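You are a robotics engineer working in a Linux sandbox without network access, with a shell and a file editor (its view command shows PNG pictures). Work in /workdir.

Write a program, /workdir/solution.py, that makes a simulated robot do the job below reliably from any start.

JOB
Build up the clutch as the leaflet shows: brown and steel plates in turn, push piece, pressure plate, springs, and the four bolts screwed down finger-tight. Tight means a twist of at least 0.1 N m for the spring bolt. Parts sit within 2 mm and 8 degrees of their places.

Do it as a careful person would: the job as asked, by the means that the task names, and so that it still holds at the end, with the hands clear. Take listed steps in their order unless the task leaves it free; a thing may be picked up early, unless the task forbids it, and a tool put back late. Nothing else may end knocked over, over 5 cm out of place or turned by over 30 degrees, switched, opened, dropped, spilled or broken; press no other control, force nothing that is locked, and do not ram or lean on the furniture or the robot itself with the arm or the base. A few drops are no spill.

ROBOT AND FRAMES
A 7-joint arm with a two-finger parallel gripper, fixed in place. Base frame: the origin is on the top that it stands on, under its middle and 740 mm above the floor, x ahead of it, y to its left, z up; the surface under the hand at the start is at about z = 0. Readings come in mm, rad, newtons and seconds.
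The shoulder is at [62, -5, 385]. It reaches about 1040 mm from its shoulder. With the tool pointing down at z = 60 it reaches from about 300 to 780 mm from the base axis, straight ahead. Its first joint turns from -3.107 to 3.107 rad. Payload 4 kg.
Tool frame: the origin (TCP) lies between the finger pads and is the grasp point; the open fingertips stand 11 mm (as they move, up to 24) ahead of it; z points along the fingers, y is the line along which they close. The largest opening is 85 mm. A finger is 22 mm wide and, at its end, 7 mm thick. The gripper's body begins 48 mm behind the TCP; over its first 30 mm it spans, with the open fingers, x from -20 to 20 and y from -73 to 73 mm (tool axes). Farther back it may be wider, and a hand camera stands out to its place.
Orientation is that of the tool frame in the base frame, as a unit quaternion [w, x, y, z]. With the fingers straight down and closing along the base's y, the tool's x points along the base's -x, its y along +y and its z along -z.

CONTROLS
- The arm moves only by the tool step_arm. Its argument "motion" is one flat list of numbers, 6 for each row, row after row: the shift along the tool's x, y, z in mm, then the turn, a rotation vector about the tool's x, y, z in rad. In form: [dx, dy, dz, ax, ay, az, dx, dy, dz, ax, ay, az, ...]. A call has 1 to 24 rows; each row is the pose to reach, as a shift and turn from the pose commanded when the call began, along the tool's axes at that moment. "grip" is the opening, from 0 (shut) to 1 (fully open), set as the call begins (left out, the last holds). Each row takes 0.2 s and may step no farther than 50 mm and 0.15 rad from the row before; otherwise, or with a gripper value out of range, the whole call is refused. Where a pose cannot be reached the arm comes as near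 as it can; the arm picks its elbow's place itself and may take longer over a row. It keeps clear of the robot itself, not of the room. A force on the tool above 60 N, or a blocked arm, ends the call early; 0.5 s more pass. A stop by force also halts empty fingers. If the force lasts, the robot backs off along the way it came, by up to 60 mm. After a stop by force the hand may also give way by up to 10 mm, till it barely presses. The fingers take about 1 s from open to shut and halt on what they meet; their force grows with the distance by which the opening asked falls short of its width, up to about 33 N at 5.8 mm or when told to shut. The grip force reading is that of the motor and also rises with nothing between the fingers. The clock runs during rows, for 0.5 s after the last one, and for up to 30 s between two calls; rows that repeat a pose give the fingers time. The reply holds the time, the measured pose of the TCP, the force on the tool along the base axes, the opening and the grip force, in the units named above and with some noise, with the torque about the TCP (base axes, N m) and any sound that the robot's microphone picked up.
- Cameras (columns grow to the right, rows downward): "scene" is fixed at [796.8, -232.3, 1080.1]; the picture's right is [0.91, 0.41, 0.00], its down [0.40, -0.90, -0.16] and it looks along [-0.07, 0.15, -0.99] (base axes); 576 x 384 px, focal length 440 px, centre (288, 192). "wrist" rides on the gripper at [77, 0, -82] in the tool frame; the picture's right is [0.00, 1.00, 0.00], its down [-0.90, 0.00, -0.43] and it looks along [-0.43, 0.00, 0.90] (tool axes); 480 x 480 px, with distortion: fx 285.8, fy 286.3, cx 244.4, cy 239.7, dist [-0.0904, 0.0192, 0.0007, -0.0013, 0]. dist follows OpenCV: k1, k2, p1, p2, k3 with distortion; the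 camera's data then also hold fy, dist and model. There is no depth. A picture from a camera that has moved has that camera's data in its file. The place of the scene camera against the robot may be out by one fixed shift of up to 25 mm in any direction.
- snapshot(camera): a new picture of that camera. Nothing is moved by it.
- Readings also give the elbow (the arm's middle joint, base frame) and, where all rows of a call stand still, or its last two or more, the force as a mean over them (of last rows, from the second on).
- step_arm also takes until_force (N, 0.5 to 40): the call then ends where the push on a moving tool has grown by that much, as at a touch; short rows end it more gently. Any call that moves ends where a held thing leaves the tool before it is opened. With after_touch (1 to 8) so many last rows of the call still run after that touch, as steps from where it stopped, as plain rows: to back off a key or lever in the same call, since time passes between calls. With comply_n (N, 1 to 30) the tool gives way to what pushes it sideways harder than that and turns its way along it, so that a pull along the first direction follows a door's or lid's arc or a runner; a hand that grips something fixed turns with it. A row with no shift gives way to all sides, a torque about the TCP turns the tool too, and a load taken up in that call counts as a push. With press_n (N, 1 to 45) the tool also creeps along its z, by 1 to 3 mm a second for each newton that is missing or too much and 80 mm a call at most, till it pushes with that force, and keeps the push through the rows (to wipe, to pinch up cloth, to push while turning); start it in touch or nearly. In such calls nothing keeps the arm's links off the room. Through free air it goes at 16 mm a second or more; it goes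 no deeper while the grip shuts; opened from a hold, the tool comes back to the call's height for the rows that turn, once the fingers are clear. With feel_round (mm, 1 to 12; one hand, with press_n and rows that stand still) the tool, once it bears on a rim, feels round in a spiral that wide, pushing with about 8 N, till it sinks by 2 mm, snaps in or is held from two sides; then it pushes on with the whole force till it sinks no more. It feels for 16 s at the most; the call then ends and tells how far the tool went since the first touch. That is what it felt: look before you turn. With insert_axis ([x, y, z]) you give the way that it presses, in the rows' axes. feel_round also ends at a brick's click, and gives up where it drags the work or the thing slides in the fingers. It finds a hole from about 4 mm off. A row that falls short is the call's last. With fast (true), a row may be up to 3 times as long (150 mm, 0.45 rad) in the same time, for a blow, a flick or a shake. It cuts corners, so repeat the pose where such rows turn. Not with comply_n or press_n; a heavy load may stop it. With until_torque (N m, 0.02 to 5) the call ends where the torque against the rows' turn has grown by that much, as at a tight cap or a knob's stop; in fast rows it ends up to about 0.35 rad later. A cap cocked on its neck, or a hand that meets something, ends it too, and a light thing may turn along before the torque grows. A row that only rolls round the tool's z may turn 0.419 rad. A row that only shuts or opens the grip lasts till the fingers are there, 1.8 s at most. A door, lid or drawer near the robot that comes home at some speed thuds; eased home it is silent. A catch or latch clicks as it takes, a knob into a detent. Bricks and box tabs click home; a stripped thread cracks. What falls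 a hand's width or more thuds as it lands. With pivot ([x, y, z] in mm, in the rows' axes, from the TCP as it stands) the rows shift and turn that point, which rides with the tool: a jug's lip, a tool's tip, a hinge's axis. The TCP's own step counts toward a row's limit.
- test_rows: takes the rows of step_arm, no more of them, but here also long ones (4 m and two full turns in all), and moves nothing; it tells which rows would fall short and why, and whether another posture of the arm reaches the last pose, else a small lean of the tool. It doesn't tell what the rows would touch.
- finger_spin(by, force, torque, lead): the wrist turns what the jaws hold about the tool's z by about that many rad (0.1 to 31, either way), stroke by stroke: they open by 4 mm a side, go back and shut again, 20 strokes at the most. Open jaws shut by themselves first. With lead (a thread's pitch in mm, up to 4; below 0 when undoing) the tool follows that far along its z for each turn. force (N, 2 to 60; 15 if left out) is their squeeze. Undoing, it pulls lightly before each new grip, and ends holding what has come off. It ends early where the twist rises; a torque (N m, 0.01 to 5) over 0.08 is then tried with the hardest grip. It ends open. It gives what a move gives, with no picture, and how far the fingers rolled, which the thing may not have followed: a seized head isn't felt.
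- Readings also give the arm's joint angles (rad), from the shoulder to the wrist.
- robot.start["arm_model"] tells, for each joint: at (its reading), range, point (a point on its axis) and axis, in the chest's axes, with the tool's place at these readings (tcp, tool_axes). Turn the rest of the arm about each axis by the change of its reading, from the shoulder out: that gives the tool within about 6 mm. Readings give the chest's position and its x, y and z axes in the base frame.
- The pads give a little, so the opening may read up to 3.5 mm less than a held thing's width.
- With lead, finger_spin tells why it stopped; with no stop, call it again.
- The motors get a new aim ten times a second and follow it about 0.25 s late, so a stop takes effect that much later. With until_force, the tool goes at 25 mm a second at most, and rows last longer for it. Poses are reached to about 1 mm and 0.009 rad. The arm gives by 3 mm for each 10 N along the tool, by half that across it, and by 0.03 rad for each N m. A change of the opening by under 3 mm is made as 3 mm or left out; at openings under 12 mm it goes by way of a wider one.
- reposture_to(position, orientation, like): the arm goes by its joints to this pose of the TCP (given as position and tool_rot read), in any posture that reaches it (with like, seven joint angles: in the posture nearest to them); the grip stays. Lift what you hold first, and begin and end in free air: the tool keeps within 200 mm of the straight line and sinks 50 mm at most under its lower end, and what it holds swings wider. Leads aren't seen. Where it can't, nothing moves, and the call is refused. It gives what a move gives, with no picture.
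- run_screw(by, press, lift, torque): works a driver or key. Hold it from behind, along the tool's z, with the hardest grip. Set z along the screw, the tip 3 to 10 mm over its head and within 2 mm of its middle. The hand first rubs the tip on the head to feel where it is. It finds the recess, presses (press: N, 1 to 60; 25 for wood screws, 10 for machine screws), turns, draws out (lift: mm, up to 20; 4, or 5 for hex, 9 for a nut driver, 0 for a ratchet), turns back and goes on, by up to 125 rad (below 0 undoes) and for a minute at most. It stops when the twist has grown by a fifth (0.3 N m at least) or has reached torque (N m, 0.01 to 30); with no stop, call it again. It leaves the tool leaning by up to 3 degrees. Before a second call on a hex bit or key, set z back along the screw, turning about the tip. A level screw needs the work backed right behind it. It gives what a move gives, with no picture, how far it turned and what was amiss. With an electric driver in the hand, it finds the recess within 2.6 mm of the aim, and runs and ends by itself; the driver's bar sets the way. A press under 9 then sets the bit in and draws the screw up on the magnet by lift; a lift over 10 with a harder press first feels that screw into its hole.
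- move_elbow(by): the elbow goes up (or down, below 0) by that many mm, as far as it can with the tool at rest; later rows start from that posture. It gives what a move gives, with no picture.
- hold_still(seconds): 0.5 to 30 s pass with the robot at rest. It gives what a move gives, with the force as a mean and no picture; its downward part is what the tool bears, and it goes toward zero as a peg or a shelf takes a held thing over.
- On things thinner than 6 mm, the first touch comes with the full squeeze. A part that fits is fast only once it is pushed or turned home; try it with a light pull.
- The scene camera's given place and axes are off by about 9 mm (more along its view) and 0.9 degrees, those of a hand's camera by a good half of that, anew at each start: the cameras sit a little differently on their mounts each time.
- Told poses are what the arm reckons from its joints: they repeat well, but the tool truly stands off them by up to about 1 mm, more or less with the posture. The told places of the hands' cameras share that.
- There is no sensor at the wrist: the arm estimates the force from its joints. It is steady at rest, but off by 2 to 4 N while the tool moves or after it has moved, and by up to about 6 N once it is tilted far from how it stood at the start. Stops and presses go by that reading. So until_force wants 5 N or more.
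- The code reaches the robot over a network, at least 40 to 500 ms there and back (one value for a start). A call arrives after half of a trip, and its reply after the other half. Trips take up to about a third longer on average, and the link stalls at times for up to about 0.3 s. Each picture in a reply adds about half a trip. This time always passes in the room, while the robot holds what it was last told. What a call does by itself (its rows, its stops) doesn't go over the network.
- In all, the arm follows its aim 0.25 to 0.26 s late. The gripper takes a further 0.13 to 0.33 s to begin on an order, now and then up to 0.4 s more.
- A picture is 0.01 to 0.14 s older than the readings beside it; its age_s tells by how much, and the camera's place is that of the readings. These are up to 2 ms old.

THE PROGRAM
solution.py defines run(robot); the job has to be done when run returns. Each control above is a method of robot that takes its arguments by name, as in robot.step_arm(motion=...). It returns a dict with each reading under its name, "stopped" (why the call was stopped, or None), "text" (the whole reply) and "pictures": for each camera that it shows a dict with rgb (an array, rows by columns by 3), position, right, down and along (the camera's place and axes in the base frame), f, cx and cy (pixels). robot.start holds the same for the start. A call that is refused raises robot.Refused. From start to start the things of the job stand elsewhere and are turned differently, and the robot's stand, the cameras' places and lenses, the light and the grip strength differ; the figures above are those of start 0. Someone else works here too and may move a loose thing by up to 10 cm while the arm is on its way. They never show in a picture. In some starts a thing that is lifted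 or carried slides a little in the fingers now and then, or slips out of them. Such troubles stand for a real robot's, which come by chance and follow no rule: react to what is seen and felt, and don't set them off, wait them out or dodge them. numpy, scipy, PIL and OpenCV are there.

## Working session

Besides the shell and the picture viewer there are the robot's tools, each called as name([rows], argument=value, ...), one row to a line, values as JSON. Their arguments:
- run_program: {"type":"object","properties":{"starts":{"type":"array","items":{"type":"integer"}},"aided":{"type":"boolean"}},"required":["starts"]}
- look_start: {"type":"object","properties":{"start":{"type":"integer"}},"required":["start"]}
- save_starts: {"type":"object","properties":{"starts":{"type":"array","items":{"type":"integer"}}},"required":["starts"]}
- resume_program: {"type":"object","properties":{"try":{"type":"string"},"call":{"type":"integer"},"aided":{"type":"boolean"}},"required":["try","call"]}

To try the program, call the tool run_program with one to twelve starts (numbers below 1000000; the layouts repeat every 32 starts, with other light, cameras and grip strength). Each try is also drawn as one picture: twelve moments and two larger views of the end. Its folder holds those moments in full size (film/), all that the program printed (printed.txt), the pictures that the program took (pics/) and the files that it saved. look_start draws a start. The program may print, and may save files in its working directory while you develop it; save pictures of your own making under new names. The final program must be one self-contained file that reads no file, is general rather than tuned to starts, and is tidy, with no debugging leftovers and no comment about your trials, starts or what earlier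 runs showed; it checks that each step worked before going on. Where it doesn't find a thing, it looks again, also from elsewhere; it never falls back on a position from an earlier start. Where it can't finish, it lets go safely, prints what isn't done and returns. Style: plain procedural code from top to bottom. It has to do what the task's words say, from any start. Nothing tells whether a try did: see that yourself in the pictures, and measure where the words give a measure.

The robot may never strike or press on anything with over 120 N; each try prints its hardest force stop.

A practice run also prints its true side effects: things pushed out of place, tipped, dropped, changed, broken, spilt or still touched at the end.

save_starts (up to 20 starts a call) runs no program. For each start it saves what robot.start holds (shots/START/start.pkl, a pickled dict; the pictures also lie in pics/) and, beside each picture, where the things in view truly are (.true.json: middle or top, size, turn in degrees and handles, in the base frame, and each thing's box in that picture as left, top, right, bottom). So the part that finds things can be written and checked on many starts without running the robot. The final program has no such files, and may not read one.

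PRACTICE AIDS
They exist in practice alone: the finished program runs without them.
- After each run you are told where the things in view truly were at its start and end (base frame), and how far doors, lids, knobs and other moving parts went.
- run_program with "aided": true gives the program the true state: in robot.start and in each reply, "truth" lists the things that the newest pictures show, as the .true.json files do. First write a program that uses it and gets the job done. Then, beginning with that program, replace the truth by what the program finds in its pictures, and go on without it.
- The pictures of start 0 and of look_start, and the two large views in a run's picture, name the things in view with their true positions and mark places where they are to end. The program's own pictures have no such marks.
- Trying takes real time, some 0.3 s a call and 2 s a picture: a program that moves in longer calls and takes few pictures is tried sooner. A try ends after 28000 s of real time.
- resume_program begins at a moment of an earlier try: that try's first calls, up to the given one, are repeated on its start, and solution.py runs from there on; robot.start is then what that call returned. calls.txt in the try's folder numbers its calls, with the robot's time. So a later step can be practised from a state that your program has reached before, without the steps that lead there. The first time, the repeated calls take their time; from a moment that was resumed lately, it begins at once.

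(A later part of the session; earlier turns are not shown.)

```bash
cd /workdir; ls; wc -l src/*.py; cat src/1_base.py src/2_*.py
```

```text
__pycache__
bak
dev
pics
runs
shots
solution.py
src
start0
v
  401 src/1_base.py
  276 src/2_vision.py
  336 src/3_parts.py
  193 src/4_look.py
  257 src/5_plan.py
  333 src/6_work.py
 1796 total
"""Builds up the clutch: seven plates, push piece, pressure plate, four springs, four bolts.

The scene camera finds the basket roughly. The wrist camera is then calibrated on the basket's
posts and finds everything else. Lengths are in mm, angles in rad, poses are 4 x 4 matrices in
the base frame. The board frame lies on the table under the basket's middle, with x towards the
steel plates and y towards the leaflet.
"""
from functools import cache, partial
from itertools import pairwise, product
from types import SimpleNamespace

import cv2
import numpy as np
from scipy.ndimage import gaussian_filter1d, map_coordinates, minimum_filter1d
from scipy.optimize import least_squares
from scipy.spatial.transform import Rotation

DEG = np.pi / 180
UP = np.array([0.0, 0.0, 1.0])

# The parts board and the basket, in the board frame.
BOARD_FRONT, BOARD_TOP, RAIL_TOP = -230.0, 12.0, 22.0
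STACK_FOOT, HUB_FLOOR, HUB_TOP, RIM_TOP, POST_TOP = 46.0, 65.0, 68.0, 72.0, 97.0
POSTS = np.array([[18, 18, 0], [-18, -18, 0], [-18, 18, 0], [18, -18, 0]], float)
FIXTURES = (  # x from, x to, y from, y to, top
    [(-407, 407, BOARD_FRONT, 86, BOARD_TOP), (-12, 12, -122, -98, 29), (-86, 86, -220, -190, 28)]
    + [(x, x + 295, row + side - 4, row + side + 4, RAIL_TOP)
       for x in (-402, 107) for row in (8, -148) for side in (-22, 22)])
WORK_AREA, CELL = (-500, 500, -290, 180), 2.0

# Each kind of part as a stack of cylinders along its own z: radius, from, to.
SHAPES = {
    "friction plate": [(53.5, -1.5, 1.5)],
    "steel plate": [(53.5, -1, 1)],
    "pressure plate": [(54, 0, 7.5), (12.6, 7.5, 24.5)],
    "push piece": [(4, -15, 0), (9, 0, 4), (6, 4, 20)],
    "spring": [(10, -12.5, 12.5)],
    "bolt": [(3, -14.5, 0), (10.3, 0, 1.7), (7.4, 1.7, 10.4)],
    "post top": [(6, -15, 0)],
}
HEX_CORNER = SHAPES["bolt"][2][0]
# Rounded edges show a little inside these shapes.
LOOKS = {**SHAPES, "spring": [(9.4, -10.7, 10.7)], "pressure plate": [(54, 7.3, 7.5), (12.6, 7.5, 24.5)],
         "push piece": [(3.85, -14.5, 0), (8.6, 0, 4), (5.8, 4, 19.4)]}
RINGS = ("friction plate", "steel plate")
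PLATES = RINGS + ("pressure plate",)
COUNTS = {"pressure plate": 1, "friction plate": 4, "steel plate": 3, "spring": 4, "push piece": 1, "bolt": 4}
# Where the pads hold the top end of a solid part: level on its axis, width, wanted length of contact.
HOLDS = {"pressure plate": (18.5, 25.5, 6), "push piece": (16, 11.8, 3.5),
         "spring": (7, 19.5, 4.5), "bolt": (7, 13, 4)}
# Where else they can hold a toppled one, from the side: level, width, cost.
SIDE_HOLDS = {"push piece": [(2, 17.7, 2.5), (16, 11.8, 3), (-9, 7.8, 4)], "spring": [(4, 19.5, 2.5)],
              "bolt": [(0.8, 20.6, 3), (-9, 6, 4)]}
# Pinches across a ring's band, at a tab or a tooth: turn from the ring's x, radius, width.
RING_HOLDS = {"friction plate": (0, 51.2, 21), "steel plate": (15 * DEG, 45.5, 15.5)}
# Ways to close in on a part, the roomiest first: extra opening, gap to its neighbours, cost.
APPROACHES = ((8, 5, 0), (8, 3, 0.4), (7, 1, 1.2), (4.5, 1, 2), (4.5, 0, 3))
# From how high a part may be let go to slide down to its seat.
HIGHEST_RELEASE = {"friction plate": 86, "steel plate": 91, "pressure plate": 87, "push piece": 74, "spring": 95}
# The turn after which a part looks the same, and the leans in degrees at which a small one comes to rest.
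PERIODS = {"friction plate": 45 * DEG, "steel plate": 30 * DEG, "pressure plate": 90 * DEG, "bolt": 60 * DEG}
RESTING_LEANS = {"push piece": (0, 101, 180), "spring": (0, 90), "bolt": (0, 63, 115, 180)}

PITCH, THREAD = 1.25, 7.0  # the bolts' thread, and how much of it is screwed in
TIGHT = 0.16  # the twist in N m at which turning ends

# The wrist camera's nominal place in the tool frame.
EYE = np.array([77.0, 0.0, -82.0])

S = SimpleNamespace()  # what is known about the robot and the scene


# ---------------------------------------------------------------- poses

def pose_of(position=(0, 0, 0), turn=(0, 0, 0)):
    """The pose with this position and this rotation vector."""
    pose = np.eye(4)
    pose[:3, :3] = cv2.Rodrigues(np.array(turn, float))[0]
    pose[:3, 3] = position
    return pose


def turn_of(pose):
    return Rotation.from_matrix(pose[:3, :3]).as_rotvec()


def placed(pose, points):
    """Points given in the pose's frame, as seen from outside it."""
    return np.asarray(points, float) @ pose[:3, :3].T + pose[:3, 3]


def local(pose, points):
    """Points as seen in the pose's frame."""
    return (np.asarray(points, float) - pose[:3, 3]) @ pose[:3, :3]


def moved_to(pose, position):
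    pose = pose.copy()
    pose[:3, 3] = position
    return pose


def raised(pose, height):
    return moved_to(pose, pose[:3, 3] + height * UP)


def spin(angle):
    return pose_of(turn=angle * UP)


def upturned(pose):
    return pose @ pose_of(turn=(np.pi, 0, 0))


def between(start, goal, share):
    step = np.linalg.inv(start) @ goal
    return start @ pose_of(share * step[:3, 3], share * turn_of(step))


def distance(a, b):
    return float(np.linalg.norm(a[:3, 3] - b[:3, 3]))


def lean_of(pose):
    """The angle between the pose's z and the vertical."""
    return float(np.arccos(np.clip(pose[2, 2], -1, 1)))


def heading_of(pose):
    return float(np.arctan2(pose[1, 0], pose[0, 0]))


def wrapped(angle, period=2 * np.pi):
    return (angle + period / 2) % period - period / 2


def outward(angles):
    angles = np.asarray(angles, float)
    return np.stack([np.cos(angles), np.sin(angles), 0 * angles], -1)


def hand_down(heading, tilt=0.0):
    """Fingers down, the camera towards the heading; a tilt swings the fingertips that way too."""
    return upturned(spin(heading)) @ pose_of(turn=(0, tilt, 0))


# ---------------------------------------------------------------- the arm's and the hand's shape

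def measure_arm(start):
    """Takes the arm's link lengths, shoulder and joint ranges from its model."""
    model = start["arm_model"]
    points = np.array(model["point"] + [model["tcp"]], float)
    S.links = np.linalg.norm(np.diff(points[1::2], axis=0), axis=1)
    S.shoulder = np.array([*points[0, :2], points[1, 2]]) + start["chest position"]
    S.limits = np.array(model["range"], float)


def arm_at(joints):
    """The tool's pose, and the places of elbow and wrist, at these joint angles."""
    pose, places = pose_of(S.shoulder) @ spin(joints[0]), []
    for bend, roll, link in zip(joints[1::2], joints[2::2], S.links):
        pose = pose @ pose_of(turn=(0, bend, 0)) @ pose_of((0, 0, link), -roll * UP)
        places.append(pose[:3, 3])
    return pose @ spin(np.pi), places[0], places[1]


def joints_for(tool):
    """Joint angles with the elbow up that reach this pose with room to spare, or None."""
    upper, fore, hand = S.links
    wrist = tool[:3, 3] - hand * tool[:3, 2] - S.shoulder
    cosine = (wrist @ wrist - upper ** 2 - fore ** 2) / (2 * upper * fore)
    if not np.cos(S.limits[3, 1] - 0.08) < cosine < np.cos(0.42):
        return None
    swing, elbow = np.arctan2(wrist[1], wrist[0]), np.arccos(cosine)
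    shoulder = (np.arctan2(np.hypot(*wrist[:2]), wrist[2])
                - np.arctan2(fore * np.sin(elbow), upper + fore * cosine))
    rest = (spin(swing) @ pose_of(turn=(0, shoulder + elbow, 0))).T @ tool @ spin(np.pi)
    first, last = np.arctan2(rest[1, 2], rest[0, 2]), np.arctan2(rest[2, 1], -rest[2, 0])
    bend = np.arccos(np.clip(rest[2, 2], -1, 1))
    if abs(first) > 2.2:
        first, bend, last = wrapped(first + np.pi), -bend, wrapped(last + np.pi)
    joints = np.array([swing, shoulder, 0, elbow, -first, bend, -last])
    return joints if abs(bend) < S.limits[5, 1] - 0.15 and abs(last) < 2.8 else None


def awkwardness(joints):
    """Grows towards a straight wrist, a stretched elbow and the ends of the wrist's rolls."""
    return (12 * max(0, 0.4 - abs(joints[5])) + 3 * max(0, 0.7 - joints[3])
            + 0.3 * abs(joints[4]) + 0.2 * abs(joints[6]) + 2 * max(0, abs(joints[6]) - 2))


def tip_reach(width):
    """How far the fingertips stand ahead of the TCP at this opening."""
    return 24.4 - 13.3 * ((width - 8) / 77) ** 2


def hand_boxes(width):
    """The hand at this opening as boxes in the tool frame: (x range, y range, z range)."""
    half, tip = width / 2, tip_reach(width)
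    boxes = []
    for side in (1, -1):
        for x, y, z in ((11, (half, half + 7), (tip - 38, tip)),
                        (8, (half + 7, half + 13.5), (tip - 40, tip - 6)),
                        (20, (half, half + 31), (tip - 58, tip - 36))):
            boxes.append(((-x, x), sorted(side * v for v in y), z))
    return boxes + [((-20, 20), (-73, 73), (-100, -38 - width / 8)),
                    ((-52, 40), (-45, 45), (-165, -82)),
                    ((40, 100), (-18, 18), (-135, -78)),
                    ((35, 86), (-48, 48), (-165, -138)),
                    ((-48, 48), (-48, 48), (-360, -165))]


@cache
def hand_points(width):
    """Points on the hand's surface in the tool frame, and the room each of them needs."""
    points, room = [], []
    for number, box in enumerate(hand_boxes(width)):
        finger = number in (0, 1, 3, 4)
        gap = 3.7 if finger else 10 if number < 7 else 24
        axes = [np.linspace(low, high, int((high - low) / gap) + 2) for low, high in box]
        grid = np.stack(np.meshgrid(*axes, indexing="ij"), -1).reshape(-1, 3)
        grid = grid[np.isclose(grid[:, :, None], np.array(box, float)).any(axis=(1, 2))]
        points.append(grid)
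        room.append(np.full(len(grid), 0.0 if finger else 6.0))
    return np.vstack(points), np.concatenate(room)


# ---------------------------------------------------------------- what stands in the way

@cache
def surface_points(kind):
    """Points that cover a part, in its own frame."""
    if kind in RINGS:
        radii = np.arange(41, 62, 2.0) if kind == "friction plate" else np.arange(37.5, 54, 2.0)
        return np.vstack([radius * outward(np.arange(0, 2 * np.pi, 0.025)) + z * UP
                          for radius in radii for z in SHAPES[kind][0][1:]])
    rounds = []
    for radius, low, high in SHAPES[kind]:
        levels = [(radius, z) for z in np.arange(low, high, 1.5)]
        levels += [(r, z) for r in np.arange(radius, 0, -1.5) for z in (low, high)]
        rounds += [r * outward(np.arange(0, 2 * np.pi, 1.2 / r)) + z * UP for r, z in levels]
    return np.vstack(rounds)


def cells_of(points):
    """Rows and columns of the relief under these points."""
    spots = np.rint(local(S.board, points)[..., :2] + 600).astype(int).clip(0, 1199)
    return spots[..., 1], spots[..., 0]


def bare_relief():
    """The heights of table, board, basket, leaflet and robot stand, on a 1 mm grid."""
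    y, x = np.mgrid[-600:600, -600:600].astype(np.float32)
    relief = np.clip(1.45 * (y - S.leaflet_foot), 0, 280).astype(np.float32)
    for x0, x1, y0, y1, top in FIXTURES:
        relief[(x >= x0) & (x <= x1) & (y >= y0) & (y <= y1)] = top
    basket = ((76, 40), (62, RIM_TOP), (56, STACK_FOOT), (39.5, HUB_TOP), (33, HUB_FLOOR))
    discs = [(S.basket[:3, 3], *disc) for disc in basket]
    discs += [(post, 6, POST_TOP) for post in placed(S.basket, POSTS)]
    discs += [(S.shoulder, 170, 130), (S.shoulder, 70, 450)]
    for middle, radius, top in discs:
        middle_x, middle_y, _ = local(S.board, middle).tolist()
        relief[np.hypot(x - middle_x, y - middle_y) <= radius] = top
    return relief + float(S.board[2, 3])


def widened(relief, margin):
    shape = cv2.MORPH_ELLIPSE if margin < 6 else cv2.MORPH_RECT
    return cv2.dilate(relief, cv2.getStructuringElement(shape, (2 * margin + 1,) * 2))


def relief_without(spared=None):
    """The heights of everything known, but for one loose part."""
    exact, rough = np.zeros_like(S.bare), np.zeros_like(S.bare)
    for part in S.parts + S.fitted:
        if part is not spared:
            points = placed(part.pose, surface_points(part.kind))
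            np.maximum.at(exact if part.measured else rough, cells_of(points), points[:, 2])
    return np.maximum(S.bare, np.maximum(widened(exact, 1), widened(rough, 3)))


def clearance(tool, hand, relief):
    """How far the hand could sink from this pose before it meets the relief."""
    points = placed(tool, hand[0])
    return float((points[:, 2] - hand[1] - relief[cells_of(points)]).min())


def arm_clearance(joints, hand, relief):
    """The same for hand and forearm, at these joint angles."""
    tool, elbow, wrist = arm_at(joints)
    forearm = np.linspace(elbow, wrist, 8)
    return min(clearance(tool, hand, relief), float((forearm[:, 2] - 60 - relief[cells_of(forearm)]).min()))


# ---------------------------------------------------------------- moving

def note(reply, settled=True):
    """Takes in a reply's readings, and keeps track of the pose that the arm was last told."""
    w, x, y, z = reply["tool_rot"]
    S.tool = pose_of(reply["position"], Rotation.from_quat([x, y, z, w]).as_rotvec())
    S.joints, S.width = np.array(reply["joint angles"]), reply["width"]
    S.holding = reply["finger_force"] > 10 and "left the tool" not in (reply["stopped"] or "")
    if reply["stopped"] or S.aim is None or distance(S.aim, S.tool) > 3:
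        S.aim = S.tool
    elif settled:
        S.aim = between(S.aim, S.tool, 0.3)
    return reply


def steps_between(start, goal, step):
    way = np.linalg.inv(start) @ goal
    count = int(max(np.linalg.norm(way[:3, 3]) / step, np.linalg.norm(turn_of(way)) / 0.12)) + 1
    return [between(start, goal, (k + 1) / count) for k in range(count)]


def rows_to(poses):
    """Poses as the arm's rows: shifts and turns from the pose that it was last told."""
    steps = [np.linalg.inv(S.aim) @ pose for pose in poses]
    return [float(x) for step in steps for x in (*step[:3, 3], *turn_of(step))]


def move(goal, step=40.0, via=(), **options):
    """Moves the tool along straight lines. Returns why it ended early, or None."""
    poses = [pose for leg in pairwise([S.aim, *via, goal]) for pose in steps_between(*leg, step)]
    for _ in range(4 + len(poses) // 24):
        reply = S.robot.step_arm(motion=rows_to(poses[:24]), **options)
        S.aim, poses = poses[:24][-1], poses[24:]
        note(reply, settled="until_force" not in options)
        if reply["stopped"] or (not poses and distance(S.tool, goal) < 3):
            return reply["stopped"]
        poses = steps_between(S.aim, (poses or [goal])[0], step) + poses[1:]
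    return "out of reach"


def feel_to(goal, step=2.0, force=7.0):
    """Moves gently until the goal or a touch. Returns how far from the goal it ended."""
    for _ in range(2):
        if not move(goal, step, until_force=force):
            return 0.0
    return distance(S.tool, goal)


def settle_at(goal):
    """Repeats a pose until the readings agree closely with it."""
< truncated lines 363-404 >
            return not (drop and move(goal, 25))
        break
    set_grip(opening)
    return not move(goal, via=route(S.aim, goal, hand, relief, 25))


def route(start, goal, body, relief, margin):
    """Poses between two poses that rise once and sink once, and keep a body over the relief."""
    poses = [start, *steps_between(start, goal, 20)]
    least = np.array([pose[2, 3] + margin - clearance(pose, body, relief) for pose in poses])
    least[[0, -1]] = np.maximum(least[[0, -1]], (start[2, 3], goal[2, 3]))
    heights = np.minimum(np.maximum.accumulate(least), np.maximum.accumulate(least[::-1])[::-1])
    return [moved_to(pose, (*pose[:2, 3], height)) for pose, height in zip(poses, heights)]


# ---------------------------------------------------------------- pictures

def prepared(shot, width=None):
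    """A camera's picture with its lens, its pose and its colours; width is the hand's opening."""
    axes = np.array([shot["right"], shot["down"], shot["along"]], float).T
    smooth = cv2.GaussianBlur(shot["rgb"].astype(np.float32), (0, 0), 0.8)
    red, green, blue = cv2.split(np.log(smooth + 6))
    picture = SimpleNamespace(
        told=pose_of(shot["position"], Rotation.from_matrix(axes).as_rotvec()),
        focal=np.array([shot["f"], shot.get("fy", shot["f"])]),
        centre=np.array([shot["cx"], shot["cy"]]) - 0.5,
        dist=np.array(shot.get("dist", np.zeros(5)), float),
        tones=np.sqrt(shot["rgb"].astype(np.float32) / 255),
        light=green, redness=red - green, blueness=blue - red,
        free=np.ones(green.shape, np.uint8), tool=S.tool, width=width, contrast={}, tints={}, ground={})
    picture.pose = picture.told
    if width is not None:
        remount(picture)
    return picture


def remount(picture):
    """Applies the wrist camera's calibration to a picture and masks the hand in it."""
    picture.pose = picture.told @ S.mount
    picture.free[:] = 1
    for box in hand_boxes(picture.width)[:6]:
        corners = project(picture, placed(picture.tool, list(product(*box))))
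        cv2.fillConvexPoly(picture.free, cv2.convexHull(corners.round().astype(np.int32)), 0)
    half, tip = picture.width / 2, tip_reach(picture.width)
    for side in (1, -1):
        linkage = [(x, side * y, z) for x in (-20, 20)
                   for y, z in ((half, tip - 38), (half + 31, tip - 38), (0, -48), (0, -80), (73, -80))]
        corners = project(picture, placed(picture.tool, linkage))
        cv2.fillConvexPoly(picture.free, cv2.convexHull(corners.round().astype(np.int32)), 0)
    picture.free = cv2.erode(picture.free, np.ones((7, 7), np.uint8), borderValue=0)


def take_picture(camera="wrist"):
    shot = S.robot.snapshot(camera=camera)["pictures"][camera]
    return prepared(shot, S.width if camera == "wrist" else None)


def project(picture, points, pose=None):
    """The pixels (column, row) at which these points show."""
    seen = local(picture.pose if pose is None else pose, points)
    flat = np.clip(seen[..., :2] / np.maximum(seen[..., 2:], 1), -2, 2)
    x, y = flat[..., 0], flat[..., 1]
    k1, k2, p1, p2, k3 = picture.dist
    square = x * x + y * y
    gain = 1 + square * (k1 + square * (k2 + square * k3))
    bent = np.stack([x * gain + 2 * p1 * x * y + p2 * (square + 2 * x * x),
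                     y * gain + p1 * (square + 2 * y * y) + 2 * p2 * x * y], -1)
    return bent * picture.focal + picture.centre


def sample(layer, pixels):
    return map_coordinates(layer, [pixels[..., 1], pixels[..., 0]], order=1, mode="nearest")


def in_view(picture, pixels):
    rows, columns = picture.free.shape
    column, row = np.rint(np.moveaxis(pixels, -1, 0)).astype(int)
    inside = (column > 1) & (column < columns - 2) & (row > 1) & (row < rows - 2)
    return inside & (picture.free[row.clip(0, rows - 1), column.clip(0, columns - 1)] > 0)


def level_grid(middle, half, cell):
    """A level square of points around a middle."""
    steps = np.arange(-round(half / cell), round(half / cell) + 1) * cell
    x, y = np.meshgrid(steps, steps)
    return np.stack([x, y, 0 * x], -1) + middle


def band_mean(values, known, inner, outer, cell):
    """The mean of a map's known values over a round band about each cell, and the known share."""
    size = int(outer / cell) + 1
    radius = np.hypot(*np.mgrid[-size:size + 1, -size:size + 1]) * cell
    disc, hole = (np.clip((edge - radius) / cell + 0.5, 0, 1) for edge in (outer, inner))
    kernel = disc - hole * (inner > 0)
    kernel = (kernel / kernel.sum()).astype(np.float32)
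    total, share = (cv2.filter2D(layer.astype(np.float32), -1, kernel, borderType=cv2.BORDER_CONSTANT)
                    for layer in (values * known, known))
    return total / np.maximum(share, 0.05), share


def peaks(score, least, apart):
    """The cells of a map's peaks, the highest first."""
    score, found = score.astype(np.float32), []
    while score.max() > least and len(found) < 12:
        row, column = np.unravel_index(score.argmax(), score.shape)
        found.append((row, column))
        cv2.circle(score, (int(column), int(row)), int(apart), float(least) - 1, -1)
    return found


# ---------------------------------------------------------------- fitting outlines to pictures

def circle(radius, height, count, middle=(0, 0, 0)):
    """An outline: rows of a point and the outline's direction there, in a part's frame."""
    angles = (np.arange(count) + 0.5) * 2 * np.pi / count
    return np.c_[radius * outward(angles) + height * UP + middle, outward(angles + np.pi / 2)]


def trace(picture, pose, outline):
    """Where an outline shows in a picture, and the directions across it there."""
    pixels = project(picture, placed(pose, outline[:, :3]))
    along = project(picture, placed(pose, outline[:, :3] + 0.1 * outline[:, 3:])) - pixels
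    along /= np.maximum(np.linalg.norm(along, axis=-1, keepdims=True), 1e-9)
    return pixels, along[..., ::-1] * (1, -1)


def nearest_edges(picture, pixels, across, reach):
    """How far from each pixel, across the outline, the clearest edge lies, and how clear it is."""
    steps = np.arange(-reach - 2, reach + 2.01, 0.25)
    lines = pixels[:, None] + steps[:, None] * across[:, None]
    along = across[:, None, ::-1] * (1, -1)
    profile = np.array([sum(sample(picture.tones[..., channel], lines + side * along) for side in (-1, 0, 1))
                        for channel in range(3)]) / 3
    slopes = 4 * gaussian_filter1d(profile, 2.5, axis=2, order=1)
    strength = np.sqrt(slopes.mean(0) ** 2 + 9 * slopes.var(0))
    peak = np.zeros(strength.shape, bool)
    peak[:, 8:-8] = (strength[:, 8:-8] >= strength[:, 7:-9]) & (strength[:, 8:-8] > strength[:, 9:-7])
    best = (peak * np.sqrt(strength) * np.exp(-0.5 * (steps / reach) ** 2)).argmax(1).clip(1)
    index = np.arange(len(best))
    before, top, after = (strength[index, best + k] for k in (-1, 0, 1))
    shift = steps[best] + 0.125 * np.clip((before - after) / np.minimum(before - 2 * top + after, -1e-9), -1, 1)
    return shift, peak[index, best] * top / (top + 0.012)


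def fit(pictures, outline_for, pose, spread, reaches, axes=np.eye(3)):
    """Fits a part's pose to the edges in pictures. Returns the pose and the share that agrees.

    outline_for gives the outline seen from a place in the part's frame. spread tells how far
    each of the pose's shifts and turns along the axes may plausibly be off; zero holds it fixed.
    """
    spread, change, agreeing = np.array(spread, float), np.zeros(6), 0.0

    def changed(by):
        shift, turn = (by * spread).reshape(2, 3) @ axes.T
        return moved_to(pose_of(turn=turn) @ pose, pose[:3, 3] + shift)

    for reach in reaches:
        matches = []
        for picture in pictures:
            outline = outline_for(local(changed(change), picture.pose[:3, 3]))
            pixels, across = trace(picture, changed(change), outline)
            seen = in_view(picture, pixels)
            if seen.sum() > 5:
                shift, weight = nearest_edges(picture, pixels[seen], across[seen], reach)
                edges = pixels[seen] + shift[:, None] * across[seen]
                matches.append((picture, outline[seen, :3], edges, across[seen], weight))
        if not matches:
            return pose, 0.0

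        def misses(by):
            trial = changed(by)
            return np.concatenate([((project(picture, placed(trial, points)) - edges) * across).sum(1)
                                   for picture, points, edges, across, _ in matches])

        weights = np.concatenate([match[4] for match in matches])
        slopes = np.array([(misses(change + 0.01 * axis) - misses(change)) / 0.01 for axis in np.eye(6)]).T
        for _ in range(6):
            miss = misses(change)
            trust = weights / (1 + (miss / (0.3 * reach)) ** 2) ** 2
            stiffness = slopes.T * trust @ slopes + np.eye(6)
            change = change - np.linalg.solve(stiffness, slopes.T @ (trust * miss) + change)
        agreeing = float(np.sum((abs(misses(change)) < 0.8) & (weights > 0.4)) / max(len(weights), 45))
    return changed(change), agreeing


def edge_scores(picture, points, directions, blur):
    """For many trial outlines at once: how clearly the picture has edges along each of them."""
    if blur not in picture.contrast:
        smooth = cv2.GaussianBlur(picture.tones, (0, 0), blur)
        grey = smooth.mean(2, keepdims=True)
        layers = np.concatenate([grey, 1.7 * (smooth - grey)], 2)
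        slope = np.gradient(layers, axis=1) + 1j * np.gradient(layers, axis=0)
        power = (abs(slope) ** 2).sum(2)
        picture.contrast[blur] = (slope ** 2).sum(2) / (power + (0.012 / blur) ** 2)
    pixels = project(picture, points)
    along = (project(picture, points + 0.1 * directions) - pixels) @ (1, 1j)
    field = picture.contrast[blur]
    value = sample(field.real, pixels) + 1j * sample(field.imag, pixels)
    agreement = -(value * np.conj(along) ** 2).real / np.maximum(abs(along) ** 2, 1e-12)
    seen = in_view(picture, pixels)
    return (np.maximum(agreement, 0) ** 2 * seen).sum(-1) / np.maximum(seen.sum(-1), 0.3 * seen.shape[-1])


def shift_scores(pictures, outline_for, pose, shifts, blur):
    """For each of these shifts of a part, how well its outline lies on edges."""
    scores = 0
    for picture in pictures:
        outline = outline_for(local(pose, picture.pose[:3, 3]))
        scores = scores + edge_scores(picture, placed(pose, outline[:, :3]) + shifts[:, None],
                                      outline[:, 3:] @ pose[:3, :3].T, blur) / len(pictures)
    return scores


# ---------------------------------------------------------------- the basket and the calibration

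def find_board(picture):
    """The board's rough pose from the scene camera: the basket's green foot, and the brown plates."""
    grid = level_grid((500, 0, 20), 700, 2.5)
    pixels = project(picture, grid)
    seen = in_view(picture, pixels)
    redness, blueness = sample(picture.redness, pixels), sample(picture.blueness, pixels)
    redness, blueness = redness - np.median(redness[seen]), blueness - np.median(blueness[seen])
    green = np.clip(np.minimum(-redness - 0.1, 0.06 - redness - blueness) / 0.08, 0, 1)
    inside, outside = (band_mean(blueness, seen, *band, 2.5)[0] for band in ((0, 62), (85, 105)))
    foot, share = band_mean(green, seen, 66, 78, 2.5)
    beyond = band_mean(green, seen, 82, 95, 2.5)[0]
    score = (foot - beyond + 0.5 * np.clip(inside - outside, -1, 0.4)) * (share > 0.95)
    basket = grid[np.unravel_index(score.argmax(), score.shape)]
    brown = band_mean(redness, seen, 43, 52, 2.5)[0] - np.maximum(
        band_mean(redness, seen, 25, 36, 2.5)[0], band_mean(redness, seen, 60, 70, 2.5)[0])
    brown[(np.linalg.norm(grid - basket, axis=2) > 420) | (share < 0.7)] = 0
    plates = [grid[cell] for cell in peaks(brown, max(0.05, 0.5 * brown.max()), 40)]
    if score.max() < 0.24 or not plates:
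        return None
    x, y, _ = np.mean(plates, axis=0) - basket
    return pose_of(basket * (1, 1, 0), (np.arctan2(y, x) - np.arctan2(-70, -255)) * UP)


def post_outline(blur, eye):
    """The bright rims of the post tops, widened by an angle of blur; a fitted bolt shows its washer instead."""
    bolts, glare = sum(part.kind == "bolt" for part in S.fitted), blur * np.linalg.norm(eye)
    return np.vstack([circle(10.3 + glare, 3.2, 24, post) for post in POSTS[:bolts]]
                     + [circle(radius, 0, 24, post) for post in POSTS[bolts:] for radius in (4 - glare, 6 + glare)])


def fit_posts(pictures, guess, spread, reaches):
    """Fits the post tops to pictures of unknown sharpness. Returns their pose and the share that agrees."""
    fits = [fit(pictures, partial(post_outline, blur), guess, spread, reaches)
            for blur in (0, 0.0015, 0.003, 0.0045)]
    return max(fits, key=lambda result: result[1])


def find_posts(picture, guess, within):
    """Searches a picture for the four post tops around a guess. Returns their pose, or None."""
    best = (0.0, None)
    for height in (-8, -4, 0, 4, 8):
        grid = level_grid(guess[:3, 3] + height * UP, within + 40, 0.5)
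        pixels = project(picture, grid)
        light, seen = sample(picture.light, pixels), in_view(picture, pixels)
        bore, wall, around = (band_mean(light, seen, *band, 0.5)[0] for band in ((0, 3), (4.3, 5.7), (6.8, 8)))
        response = np.clip(np.minimum(wall - bore, 2 * (wall - around)), 0, 1) * seen
        size = len(grid) - 120
        for angle in heading_of(guess) + np.arange(-45, 45, 1.5) * DEG:
            corners = np.rint(placed(spin(angle), POSTS) / 0.5).astype(int) + 60
            total = sum(response[y:y + size, x:x + size] for x, y, _ in corners)
            row, column = np.unravel_index(total.argmax(), total.shape)
            if total.max() > best[0]:
                best = (total.max(), pose_of(grid[row + 60, column + 60], angle * UP))
    if best[1] is None:
        return None
    pose, agreeing = fit_posts([picture], best[1], (3, 3, 6, 0, 0, 0.05), (2.5, 1.5, 1.5))
    return pose if agreeing > 0.5 else None


def adjust_mount(views, posts):
    """Finds the camera's mount and the posts' pose that agree best with all views of the posts."""
    pixels = [project(picture, placed(seen, POSTS)) for picture, seen in views]

    def misses(x):
        mount = pose_of(x[:3], x[3:6] / 200)
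        points = placed(moved_to(spin(x[9] / 25) @ posts, posts[:3, 3] + x[6:9]), POSTS)
        slips = x[10:].reshape(-1, 3)
        seen = [(project(picture, points + slip, picture.told @ mount) - target).ravel() / 0.15
                for (picture, _), target, slip in zip(views, pixels, slips)]
        return np.concatenate(seen + [x[:3] / 5, x[3:6] / 2, [x[8] / 0.05], slips.ravel() / 0.25])

    x = least_squares(misses, np.zeros(10 + 3 * len(views)), loss="soft_l1", f_scale=2).x
    S.mount = pose_of(x[:3], x[3:6] / 200)
    return moved_to(spin(x[9] / 25) @ posts, posts[:3, 3] + x[6:9])
```

```bash
cd /workdir; sed -n 355,401p src/1_base.py; cat src/3_parts.py
```

```text
def reposture(goal, joints):
    """Goes to a pose by the joints, in about this posture. Tells if it got there."""
    x, y, z, w = Rotation.from_matrix(goal[:3, :3]).as_quat().tolist()
    try:
        reply = S.robot.reposture_to(position=goal[:3, 3].tolist(), orientation=[w, x, y, z],
                                     like=joints.tolist())
    except S.robot.Refused:
        return False
    S.aim = goal
    return not note(reply)["stopped"]


def travel(goal, opening=None):
    """Takes the empty hand to a pose, as high over everything as needed. Tells if it got there."""
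    opening = S.width if opening is None else opening
    relief, hand = widened(relief_without(), 15), hand_points(max(opening, S.width))
    if opening > S.width + 3:
        move(raised(S.aim, max(0, 15 - clearance(S.aim, hand, relief))))
        set_grip(opening)
    for rise, drop in sorted(product((0, 50, 110, 200), repeat=2), key=sum):
        first = S.joints if rise == 0 else joints_for(raised(S.aim, rise))
        last = joints_for(raised(goal, drop))
        if first is None or last is None:
            continue
        if min(arm_clearance(joints, hand, relief) for joints in np.linspace(first, last, 25)) < 25:
            continue
        if rise:
            move(raised(S.aim, rise))
        if reposture(raised(goal, drop), last):
            if opening < S.width - 3:
                set_grip(opening)
            return not (drop and move(goal, 25))
        break
    set_grip(opening)
    return not move(goal, via=route(S.aim, goal, hand, relief, 25))


def route(start, goal, body, relief, margin):
    """Poses between two poses that rise once and sink once, and keep a body over the relief."""
    poses = [start, *steps_between(start, goal, 20)]
    least = np.array([pose[2, 3] + margin - clearance(pose, body, relief) for pose in poses])
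    least[[0, -1]] = np.maximum(least[[0, -1]], (start[2, 3], goal[2, 3]))
    heights = np.minimum(np.maximum.accumulate(least), np.maximum.accumulate(least[::-1])[::-1])
    return [moved_to(pose, (*pose[:2, 3], height)) for pose, height in zip(poses, heights)]


# ---------------------------------------------------------------- how the parts look

def line(start, end, count):
    way = np.subtract(end, start, dtype=float)
    points = start + np.outer((np.arange(count) + 0.5) / count, way)
    return np.c_[points, np.tile(way / np.linalg.norm(way), (count, 1))]


def repeated(outline, times):
    """An outline copied so many times round the z axis."""
    turns = [spin(2 * np.pi * k / times) for k in range(times)]
    return np.vstack([placed(turn, outline.reshape(-1, 3)).reshape(-1, 6) for turn in turns])


def arc(radius, start, end, count):
    angles = np.linspace(start, end, count) * DEG
    return np.c_[radius * outward(angles), outward(angles + np.pi / 2)]


@cache
def ring_outline(kind):
    """A ring's edges, each running with the plate on its left. A tab or a gap lies along x."""
    if kind == "friction plate":
        tab = np.vstack([line((61.5, -4.5, 0), (61.5, 4.5, 0), 3), line((54.5, -6, 0), (60.5, -6, 0), 3),
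                         line((60.5, 6, 0), (54.5, 6, 0), 3)])
        return repeated(np.vstack([arc(53.7, 11, 34, 6), arc(41.3, 0, 37.5, 6) * (1, 1, 1, -1, -1, -1), tab]), 8)
    tooth = np.vstack([line((37.5, 3, 0), (37.5, -3, 0), 2), line((40, 4.25, 0), (38, 4.25, 0), 2),
                       line((38, -4.25, 0), (40, -4.25, 0), 2)])
    return repeated(np.vstack([arc(53.5, 0, 25, 6), arc(41, -4, 4, 2) * (1, 1, 1, -1, -1, -1),
                               placed(spin(15 * DEG), tooth.reshape(-1, 3)).reshape(-1, 6)]), 12)


def buried(kind, points):
    """Which of these points, in a part's frame, lie inside it."""
    radius, inside = np.hypot(points[..., 0], points[..., 1]), False
    for outer, low, high in LOOKS[kind]:
        across = radius
        if kind == "bolt" and outer == HEX_CORNER:
            across = abs(points @ outward(np.array([30, 90, 150]) * DEG).T).max(-1) / np.cos(30 * DEG)
        inside = inside | (across < outer - 0.05) & (points[..., 2] > low + 0.05) & (points[..., 2] < high - 0.05)
    return inside


def outline_of(kind, eye):
    """The edges of a part that can be seen from a place in its frame."""
    if kind in RINGS:
        edges = ring_outline(kind).copy()
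        wall_hidden = np.cross(edges[:, 3:], eye - edges[:, :3])[:, 2] > 0
        edges[:, 2] = np.sign(eye[2]) * SHAPES[kind][0][2] * wall_hidden
        return edges
    edges = []
    for radius, low, high in LOOKS[kind]:
        if kind == "bolt" and radius == HEX_CORNER:
            corner, neighbour = radius * outward([0, 60 * DEG])
            edges.append(repeated(np.vstack([line(corner + z * UP, neighbour + z * UP, 4) for z in (low, high)]
                                            + [line(corner + low * UP, corner + high * UP, 4)]), 6))
            continue
        edges += [circle(radius, z, int(min(4 * radius, 72))) for z in (low, high)[high - low < 1:]]
        graze = np.arccos(min(radius / np.hypot(*eye[:2]), 1))
        for side in radius * outward(np.arctan2(eye[1], eye[0]) + np.array([graze, -graze])):
            edges.append(line(side + low * UP, side + high * UP, int((high - low) / 2) + 1))
    if kind == "spring":
        edges += [circle(7.3, z, 32) for z in LOOKS[kind][0][1:]]
    if kind == "pressure plate":
        edges += [circle(6.8, 7.5, 32, post) for post in POSTS]
        edges += [circle(radius, 24.5, 28) for radius in (7.1, 11.2)]
    edges = np.vstack(edges)
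    sights = eye - edges[:, :3]
    sights /= np.linalg.norm(sights, axis=1, keepdims=True)
    steps = np.r_[0.3, 0.7, np.arange(1.2, 30, 1.0)][:, None, None]
    return edges[~buried(kind, edges[:, :3] + steps * sights).any(0)]


def tint(picture, kind):
    """How much each pixel has the colour of this kind of part, judged against the board's wood."""
    if kind in picture.tints:
        return picture.tints[kind]
    red, blue = picture.redness - S.wood[0], picture.blueness - S.wood[1]
    if kind == "friction plate":
        margin = np.minimum((red - 0.06) / 0.08, (blue + 0.62) / 0.15)
    elif kind == "push piece":
        margin = (-blue - 0.42) / 0.25
    elif kind == "spring":
        margin = (blue - 0.55) / 0.3
    else:
        margin = np.minimum(np.minimum((blue - 0.1) / 0.14, (0.7 - blue) / 0.15), (red + 0.3) / 0.08)
    if kind == "bolt":
        margin = np.minimum(margin, (picture.light - S.wood[2] + 1.2) / 0.3)
    picture.tints[kind] = np.clip(margin, 0, 1).astype(np.float32)
    return picture.tints[kind]


def measure_wood(pictures):
    """Takes the board's colour in this light from the bare strips beside the rails."""
    strips = product((-1, 1), range(120, 400, 10), (-72, 76))
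    points = placed(S.board, [(side * x, y, BOARD_TOP) for side, x, y in strips])
    colours = []
    for picture in pictures:
        pixels = project(picture, points)
        pixels = pixels[in_view(picture, pixels)]
        colours.append([sample(layer, pixels) for layer in (picture.redness, picture.blueness, picture.light)])
    S.wood = np.median(np.hstack(colours), axis=1)


# ---------------------------------------------------------------- a part's exact pose

def colour_share(pictures, kind, pose, shifts):
    """For each of these shifts of a part, how much of its body shows its colour."""
    body = np.vstack([circle(max(radius - 6, 0.6 * radius), (low + high) / 2, 6 + int(radius / 3))[:, :3]
                      for radius, low, high in SHAPES[kind]])
    total, count = 0, 0
    for picture in pictures:
        pixels = project(picture, placed(pose, body) + shifts[:, None])
        seen = in_view(picture, pixels)
        total, count = total + (sample(tint(picture, kind), pixels) * seen).sum(1), count + seen.sum(1)
    return total / np.maximum(count, 0.3 * len(body))


def refit(pictures, kind, pose, spread, reaches=(3, 2, 1.5), axes=np.eye(3)):
    """Fits a part from a close guess. Returns its pose and how well the pictures bear it out."""
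    pose, agreeing = fit(pictures, partial(outline_of, kind), pose, spread, reaches, axes)
    return pose, agreeing * min(1.0, colour_share(pictures, kind, pose, np.zeros((1, 3)))[0] / 0.6)


def best_yaw(pictures, kind, pose):
    """The part turned about its own axis so that its tabs, teeth, holes or flats lie on edges."""
    if kind not in PERIODS:
        return pose
    turns = [pose @ spin(angle) for angle in np.arange(-0.5, 0.5, 1 / 15) * PERIODS[kind]]
    outline_for = partial(outline_of, kind)
    return max(turns, key=lambda turn: shift_scores(pictures, outline_for, turn, np.zeros((1, 3)), 1.2))


def likeliest(pictures, kind, trials, count):
    """Of trial poses, each with its trial shifts, the few that match colour and edges best."""
    ranked, blur = [], 3.0 if kind in PLATES else 1.8
    for pose, shifts in trials:
        colour = colour_share(pictures, kind, pose, shifts)
        likely = np.argsort(-colour)[:max(150, len(shifts) // 8)]
        edges = shift_scores(pictures, partial(outline_of, kind), pose, shifts[likely], blur)
        scores = 0.5 * colour[likely] + edges
        ranked.append((scores.max(), moved_to(pose, pose[:3, 3] + shifts[likely[scores.argmax()]])))
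    return [pose for _, pose in sorted(ranked, key=lambda trial: -trial[0])[:count]]


def resting(kind, lean, heading):
    """A part's pose on a floor at height zero, its z leaning towards the heading."""
    turn = spin(heading) @ pose_of(turn=(0, lean, 0)) @ spin(30 * DEG)
    return raised(turn, -placed(turn, surface_points(kind))[:, 2].min())


def resolve(pictures, kind, guess, within, floors, leans, relief):
    """Searches pictures around a guess for a part that leans by one of these angles on one of these floors."""
    shifts = level_grid(guess[:3, 3] * (1, 1, 0), within, 3.0 if kind in PLATES else 2.0).reshape(-1, 3)
    layers = [shifts + floor * UP for floor in floors]
    trials = []
    for lean in leans:
        if lean % 180 == 0:
            trials += [(resting(kind, lean * DEG, 0), layer) for layer in layers]
        else:
            headings = np.arange(0, 360, 15 if lean in RESTING_LEANS.get(kind, ()) else 30) * DEG
            trials += [(resting(kind, lean * DEG, heading), np.vstack(layers)) for heading in headings]
    results = []
    for pose in [best_yaw(pictures, kind, guess), *likeliest(pictures, kind, trials, 6)]:
        pose = refit(pictures, kind, pose, (4, 4, 4, 0.1, 0.1, 0), (7, 4, 2.5) if kind in PLATES else (4, 2.5))[0]
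        pose, quality = refit(pictures, kind, best_yaw(pictures, kind, pose), (2, 2, 2, 0.1, 0.1, 0.1))
        sunk = kind == "bolt" and pose[2, 3] < relief[cells_of(level_grid(pose[:3, 3], 3, 3))].min() - 2.5
        results.append((pose, 0.0 if sunk else quality))
    return max(results, key=lambda result: result[1] - 0.015 * lean_of(result[0]))


def leaning(pose, lean):
    """The pose with its z brought to this angle from the vertical."""
    axis = np.cross(pose[:3, 2], UP)
    turn = axis / max(np.linalg.norm(axis), 1e-9) * (lean_of(pose) - lean)
    return moved_to(pose_of(turn=turn) @ pose, pose[:3, 3])


def floors_near(kind, place, relief):
    """The commonest heights on which a part may rest near a place."""
    under = relief[cells_of(level_grid(place, 60 if kind in PLATES else 22, 2))]
    heights, counts = np.unique(2 * np.rint(under / 2), return_counts=True)
    return list(heights[np.argsort(-counts)[:4]])


def ragged(kind, lean):
    """A spring on its side shows its coils rather than clean edges."""
    return kind == "spring" and lean > 60 * DEG


def pose_in(pictures, kind, guess, within, relief, floors=()):
    """The pose of a part that lies near a guess, on the relief or on these floors, and its quality."""
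    floors, leans = [*floors_near(kind, guess[:3, 3], relief), *floors], RESTING_LEANS.get(kind, (0,))
    pose, quality = resolve(pictures, kind, guess, within, floors, leans, relief)
    if quality < 0.55:
        floors = np.arange(min(floors), max(floors) + 6, 7)
        odd_leans = (10, 20, 32, 45, 60) if kind in PLATES else (20, 40, 78, 140)
        propped = resolve(pictures, kind, guess, within, floors, odd_leans, relief)
        if propped[1] > quality + 0.05:
            pose, quality = propped
    if kind == "spring" and pose[2, 2] < 0:
        pose = upturned(pose)
    for lean in np.array(leans) * DEG:
        window, allowance = (16 * DEG, 0.14) if ragged(kind, lean) else (7 * DEG, 0.04)
        if quality and abs(lean_of(pose) - lean) < window:
            at_rest = refit(pictures, kind, best_yaw(pictures, kind, leaning(pose, lean)), (2, 2, 2, 0, 0, 0.1))
            if at_rest[1] > quality - allowance:
                return at_rest
    return pose, quality


# ---------------------------------------------------------------- spotting parts from high up

def work_grid():
    """The x and y of the work area's cells, in the board frame."""
    return np.meshgrid(np.arange(*WORK_AREA[:2], CELL), np.arange(*WORK_AREA[2:], CELL))


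def on_table(x, y):
    """Which of these places in the board frame lie between the table's front edge and the leaflet."""
    return (y > S.table_edge) & (y < np.interp(x, np.arange(-600, 600), S.leaflet_foot))


def ground_view(picture, height):
    """The pixels that show the work area at this height, and how far to trust each of them."""
    if height not in picture.ground:
        x, y = work_grid()
        eye = local(S.board, picture.pose[:3, 3])
        pixels = project(picture, placed(S.board, np.dstack([x, y, 0 * x + height])))
        slope_x, slope_y = (eye[0] - x) / (eye[2] - height), (eye[1] - y) / (eye[2] - height)
        weight = np.exp(-3 * (slope_x ** 2 + slope_y ** 2))
        for top, radius in ((40, 76), (RIM_TOP, 62)):
            weight *= np.hypot(x + slope_x * (top - height), y + slope_y * (top - height)) > radius
        if height:
            weight *= on_table(x - slope_x * height, y - slope_y * height)
        picture.ground[height] = pixels.astype(np.float32), weight.astype(np.float32)
    return picture.ground[height]


def colour_map(pictures, kind, height):
    """How much of a part's colour shows over the work area at this height, and what of it is seen."""
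    total, weights = 0, 0
    for picture in pictures:
        pixels, weight = ground_view(picture, height)
        weight = weight * cv2.remap(picture.free, pixels, None, cv2.INTER_NEAREST)
        total = total + weight * cv2.remap(tint(picture, kind), pixels, None, cv2.INTER_LINEAR)
        weights = weights + weight
    return total / np.maximum(weights, 1e-3), weights > 0.03


def likeness(kind, colour, known):
    """How much the colour map about each cell looks like this kind of part."""
    def mean(values, inner, outer):
        value, share = band_mean(values, known, inner, outer, CELL)
        return value * np.minimum(share / 0.7, 1)

    if kind in RINGS:
        return mean(colour, 43, 52) - 0.5 * mean(colour, 20, 34) - 0.5 * mean(colour, 64, 72)
    if kind == "pressure plate":
        return np.minimum(mean(colour, 43, 52), mean(colour, 10, 38)) - mean(colour, 60, 70)
    return mean(colour, 0, 9) - 0.7 * mean(colour, 16, 20)


def measure_table(pictures):
    """Finds how far bare table reaches: to its front edge, and back to the leaflet's foot."""
    x, y = work_grid()
    (grey, known), (blue, _) = (colour_map(pictures, kind, 0) for kind in ("steel plate", "spring"))
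    covered = ((grey + blue > 0.3) | ~known).astype(np.uint8)
    covered = cv2.morphologyEx(covered, cv2.MORPH_CLOSE, np.ones((3, 3), np.uint8))
    covered = cv2.morphologyEx(covered, cv2.MORPH_OPEN, np.ones((3, 17), np.uint8)) > 0
    foot = minimum_filter1d(np.where(covered & (y > 95), y, y.max()).min(0), 25) - 5
    S.leaflet_foot = np.interp(np.arange(-600, 600), x[0], foot)
    S.table_edge = np.median(np.where(covered & (y < -240), y, y.min()).max(0)) + 3
    S.bare = bare_relief()


def hide(pictures, points, margin):
    """Masks what shows at these points, and so many pixels around them."""
    for picture in pictures:
        pixels = project(picture, points)
        shade = np.zeros_like(picture.free)
        shade[tuple(np.rint(pixels[in_view(picture, pixels)][:, ::-1]).astype(int).T)] = 1
        picture.free[cv2.dilate(shade, np.ones((2 * margin + 1,) * 2, np.uint8)) > 0] = 0


def spots_of(pictures, kind):
    """Rough places of whatever looks like this kind of part outside the basket, the likeliest first."""
    x, y = work_grid()
    heights, scores = (4, 14, 24, 34), []
    for height in heights:
        colour, known = colour_map(pictures, kind, height)
        scores.append(likeness(kind, colour, known & (np.hypot(x, y) > 78)) * on_table(x, y + 12))
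    level = np.argmax(scores, axis=0)
    cells = peaks(np.max(scores, axis=0), *((0.3, 22) if kind in PLATES else (0.2, 9)))
    return [placed(S.board, (x[cell], y[cell], heights[level[cell]])) for cell in cells]


def nearest_views(pictures, kind, place):
    """The three pictures that show a part's place from nearest above."""
    around = place + (47 if kind in PLATES else 20) * outward(np.arange(0, 6, 0.5))
    showing = [picture for picture in pictures if in_view(picture, project(picture, around)).mean() > 0.4]
    return sorted(showing, key=lambda picture: np.linalg.norm((picture.pose[:3, 3] - place)[:2]))[:3]


def new_part(kind, pose, quality=0.0):
    return SimpleNamespace(kind=kind, pose=pose, quality=quality, measured=quality > 0.5,
                           tries=0, misgrips=0, tight=False)


def sighting(pictures, kind, place, relief):
    """What pictures from high up show at a place, taken for a part of this kind."""
    views = nearest_views(pictures, kind, place)
    if not views:
        return new_part(kind, pose_of(place))
    pose, quality = pose_in(views, kind, pose_of(place), 9, relief)
    shown = max(in_view(view, project(view, placed(pose, surface_points(kind)))).mean() for view in views)
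    return new_part(kind, pose, quality * min(1.0, shown / 0.75))


def parts_in(pictures):
    """Lists the loose parts outside the basket that pictures from high up show."""
    S.parts = []
    for kind in COUNTS:
        missing = COUNTS[kind] - sum(part.kind == kind for part in S.fitted)
        places = spots_of(pictures, kind)[:missing + 2] if missing else []
        relief, found = relief_without(), []
        for part in sorted((sighting(pictures, kind, place, relief) for place in places), key=lambda p: -p.quality):
            if all(np.linalg.norm((part.pose - other.pose)[:2, 3]) > 12 for other in found):
                found.append(part)
        S.parts += found[:missing]
        S.spares[kind] = found[missing:]
        for part in found[:missing]:
            if part.measured and kind != "spring":
                hide(pictures, placed(part.pose, surface_points(kind)), 4)
```

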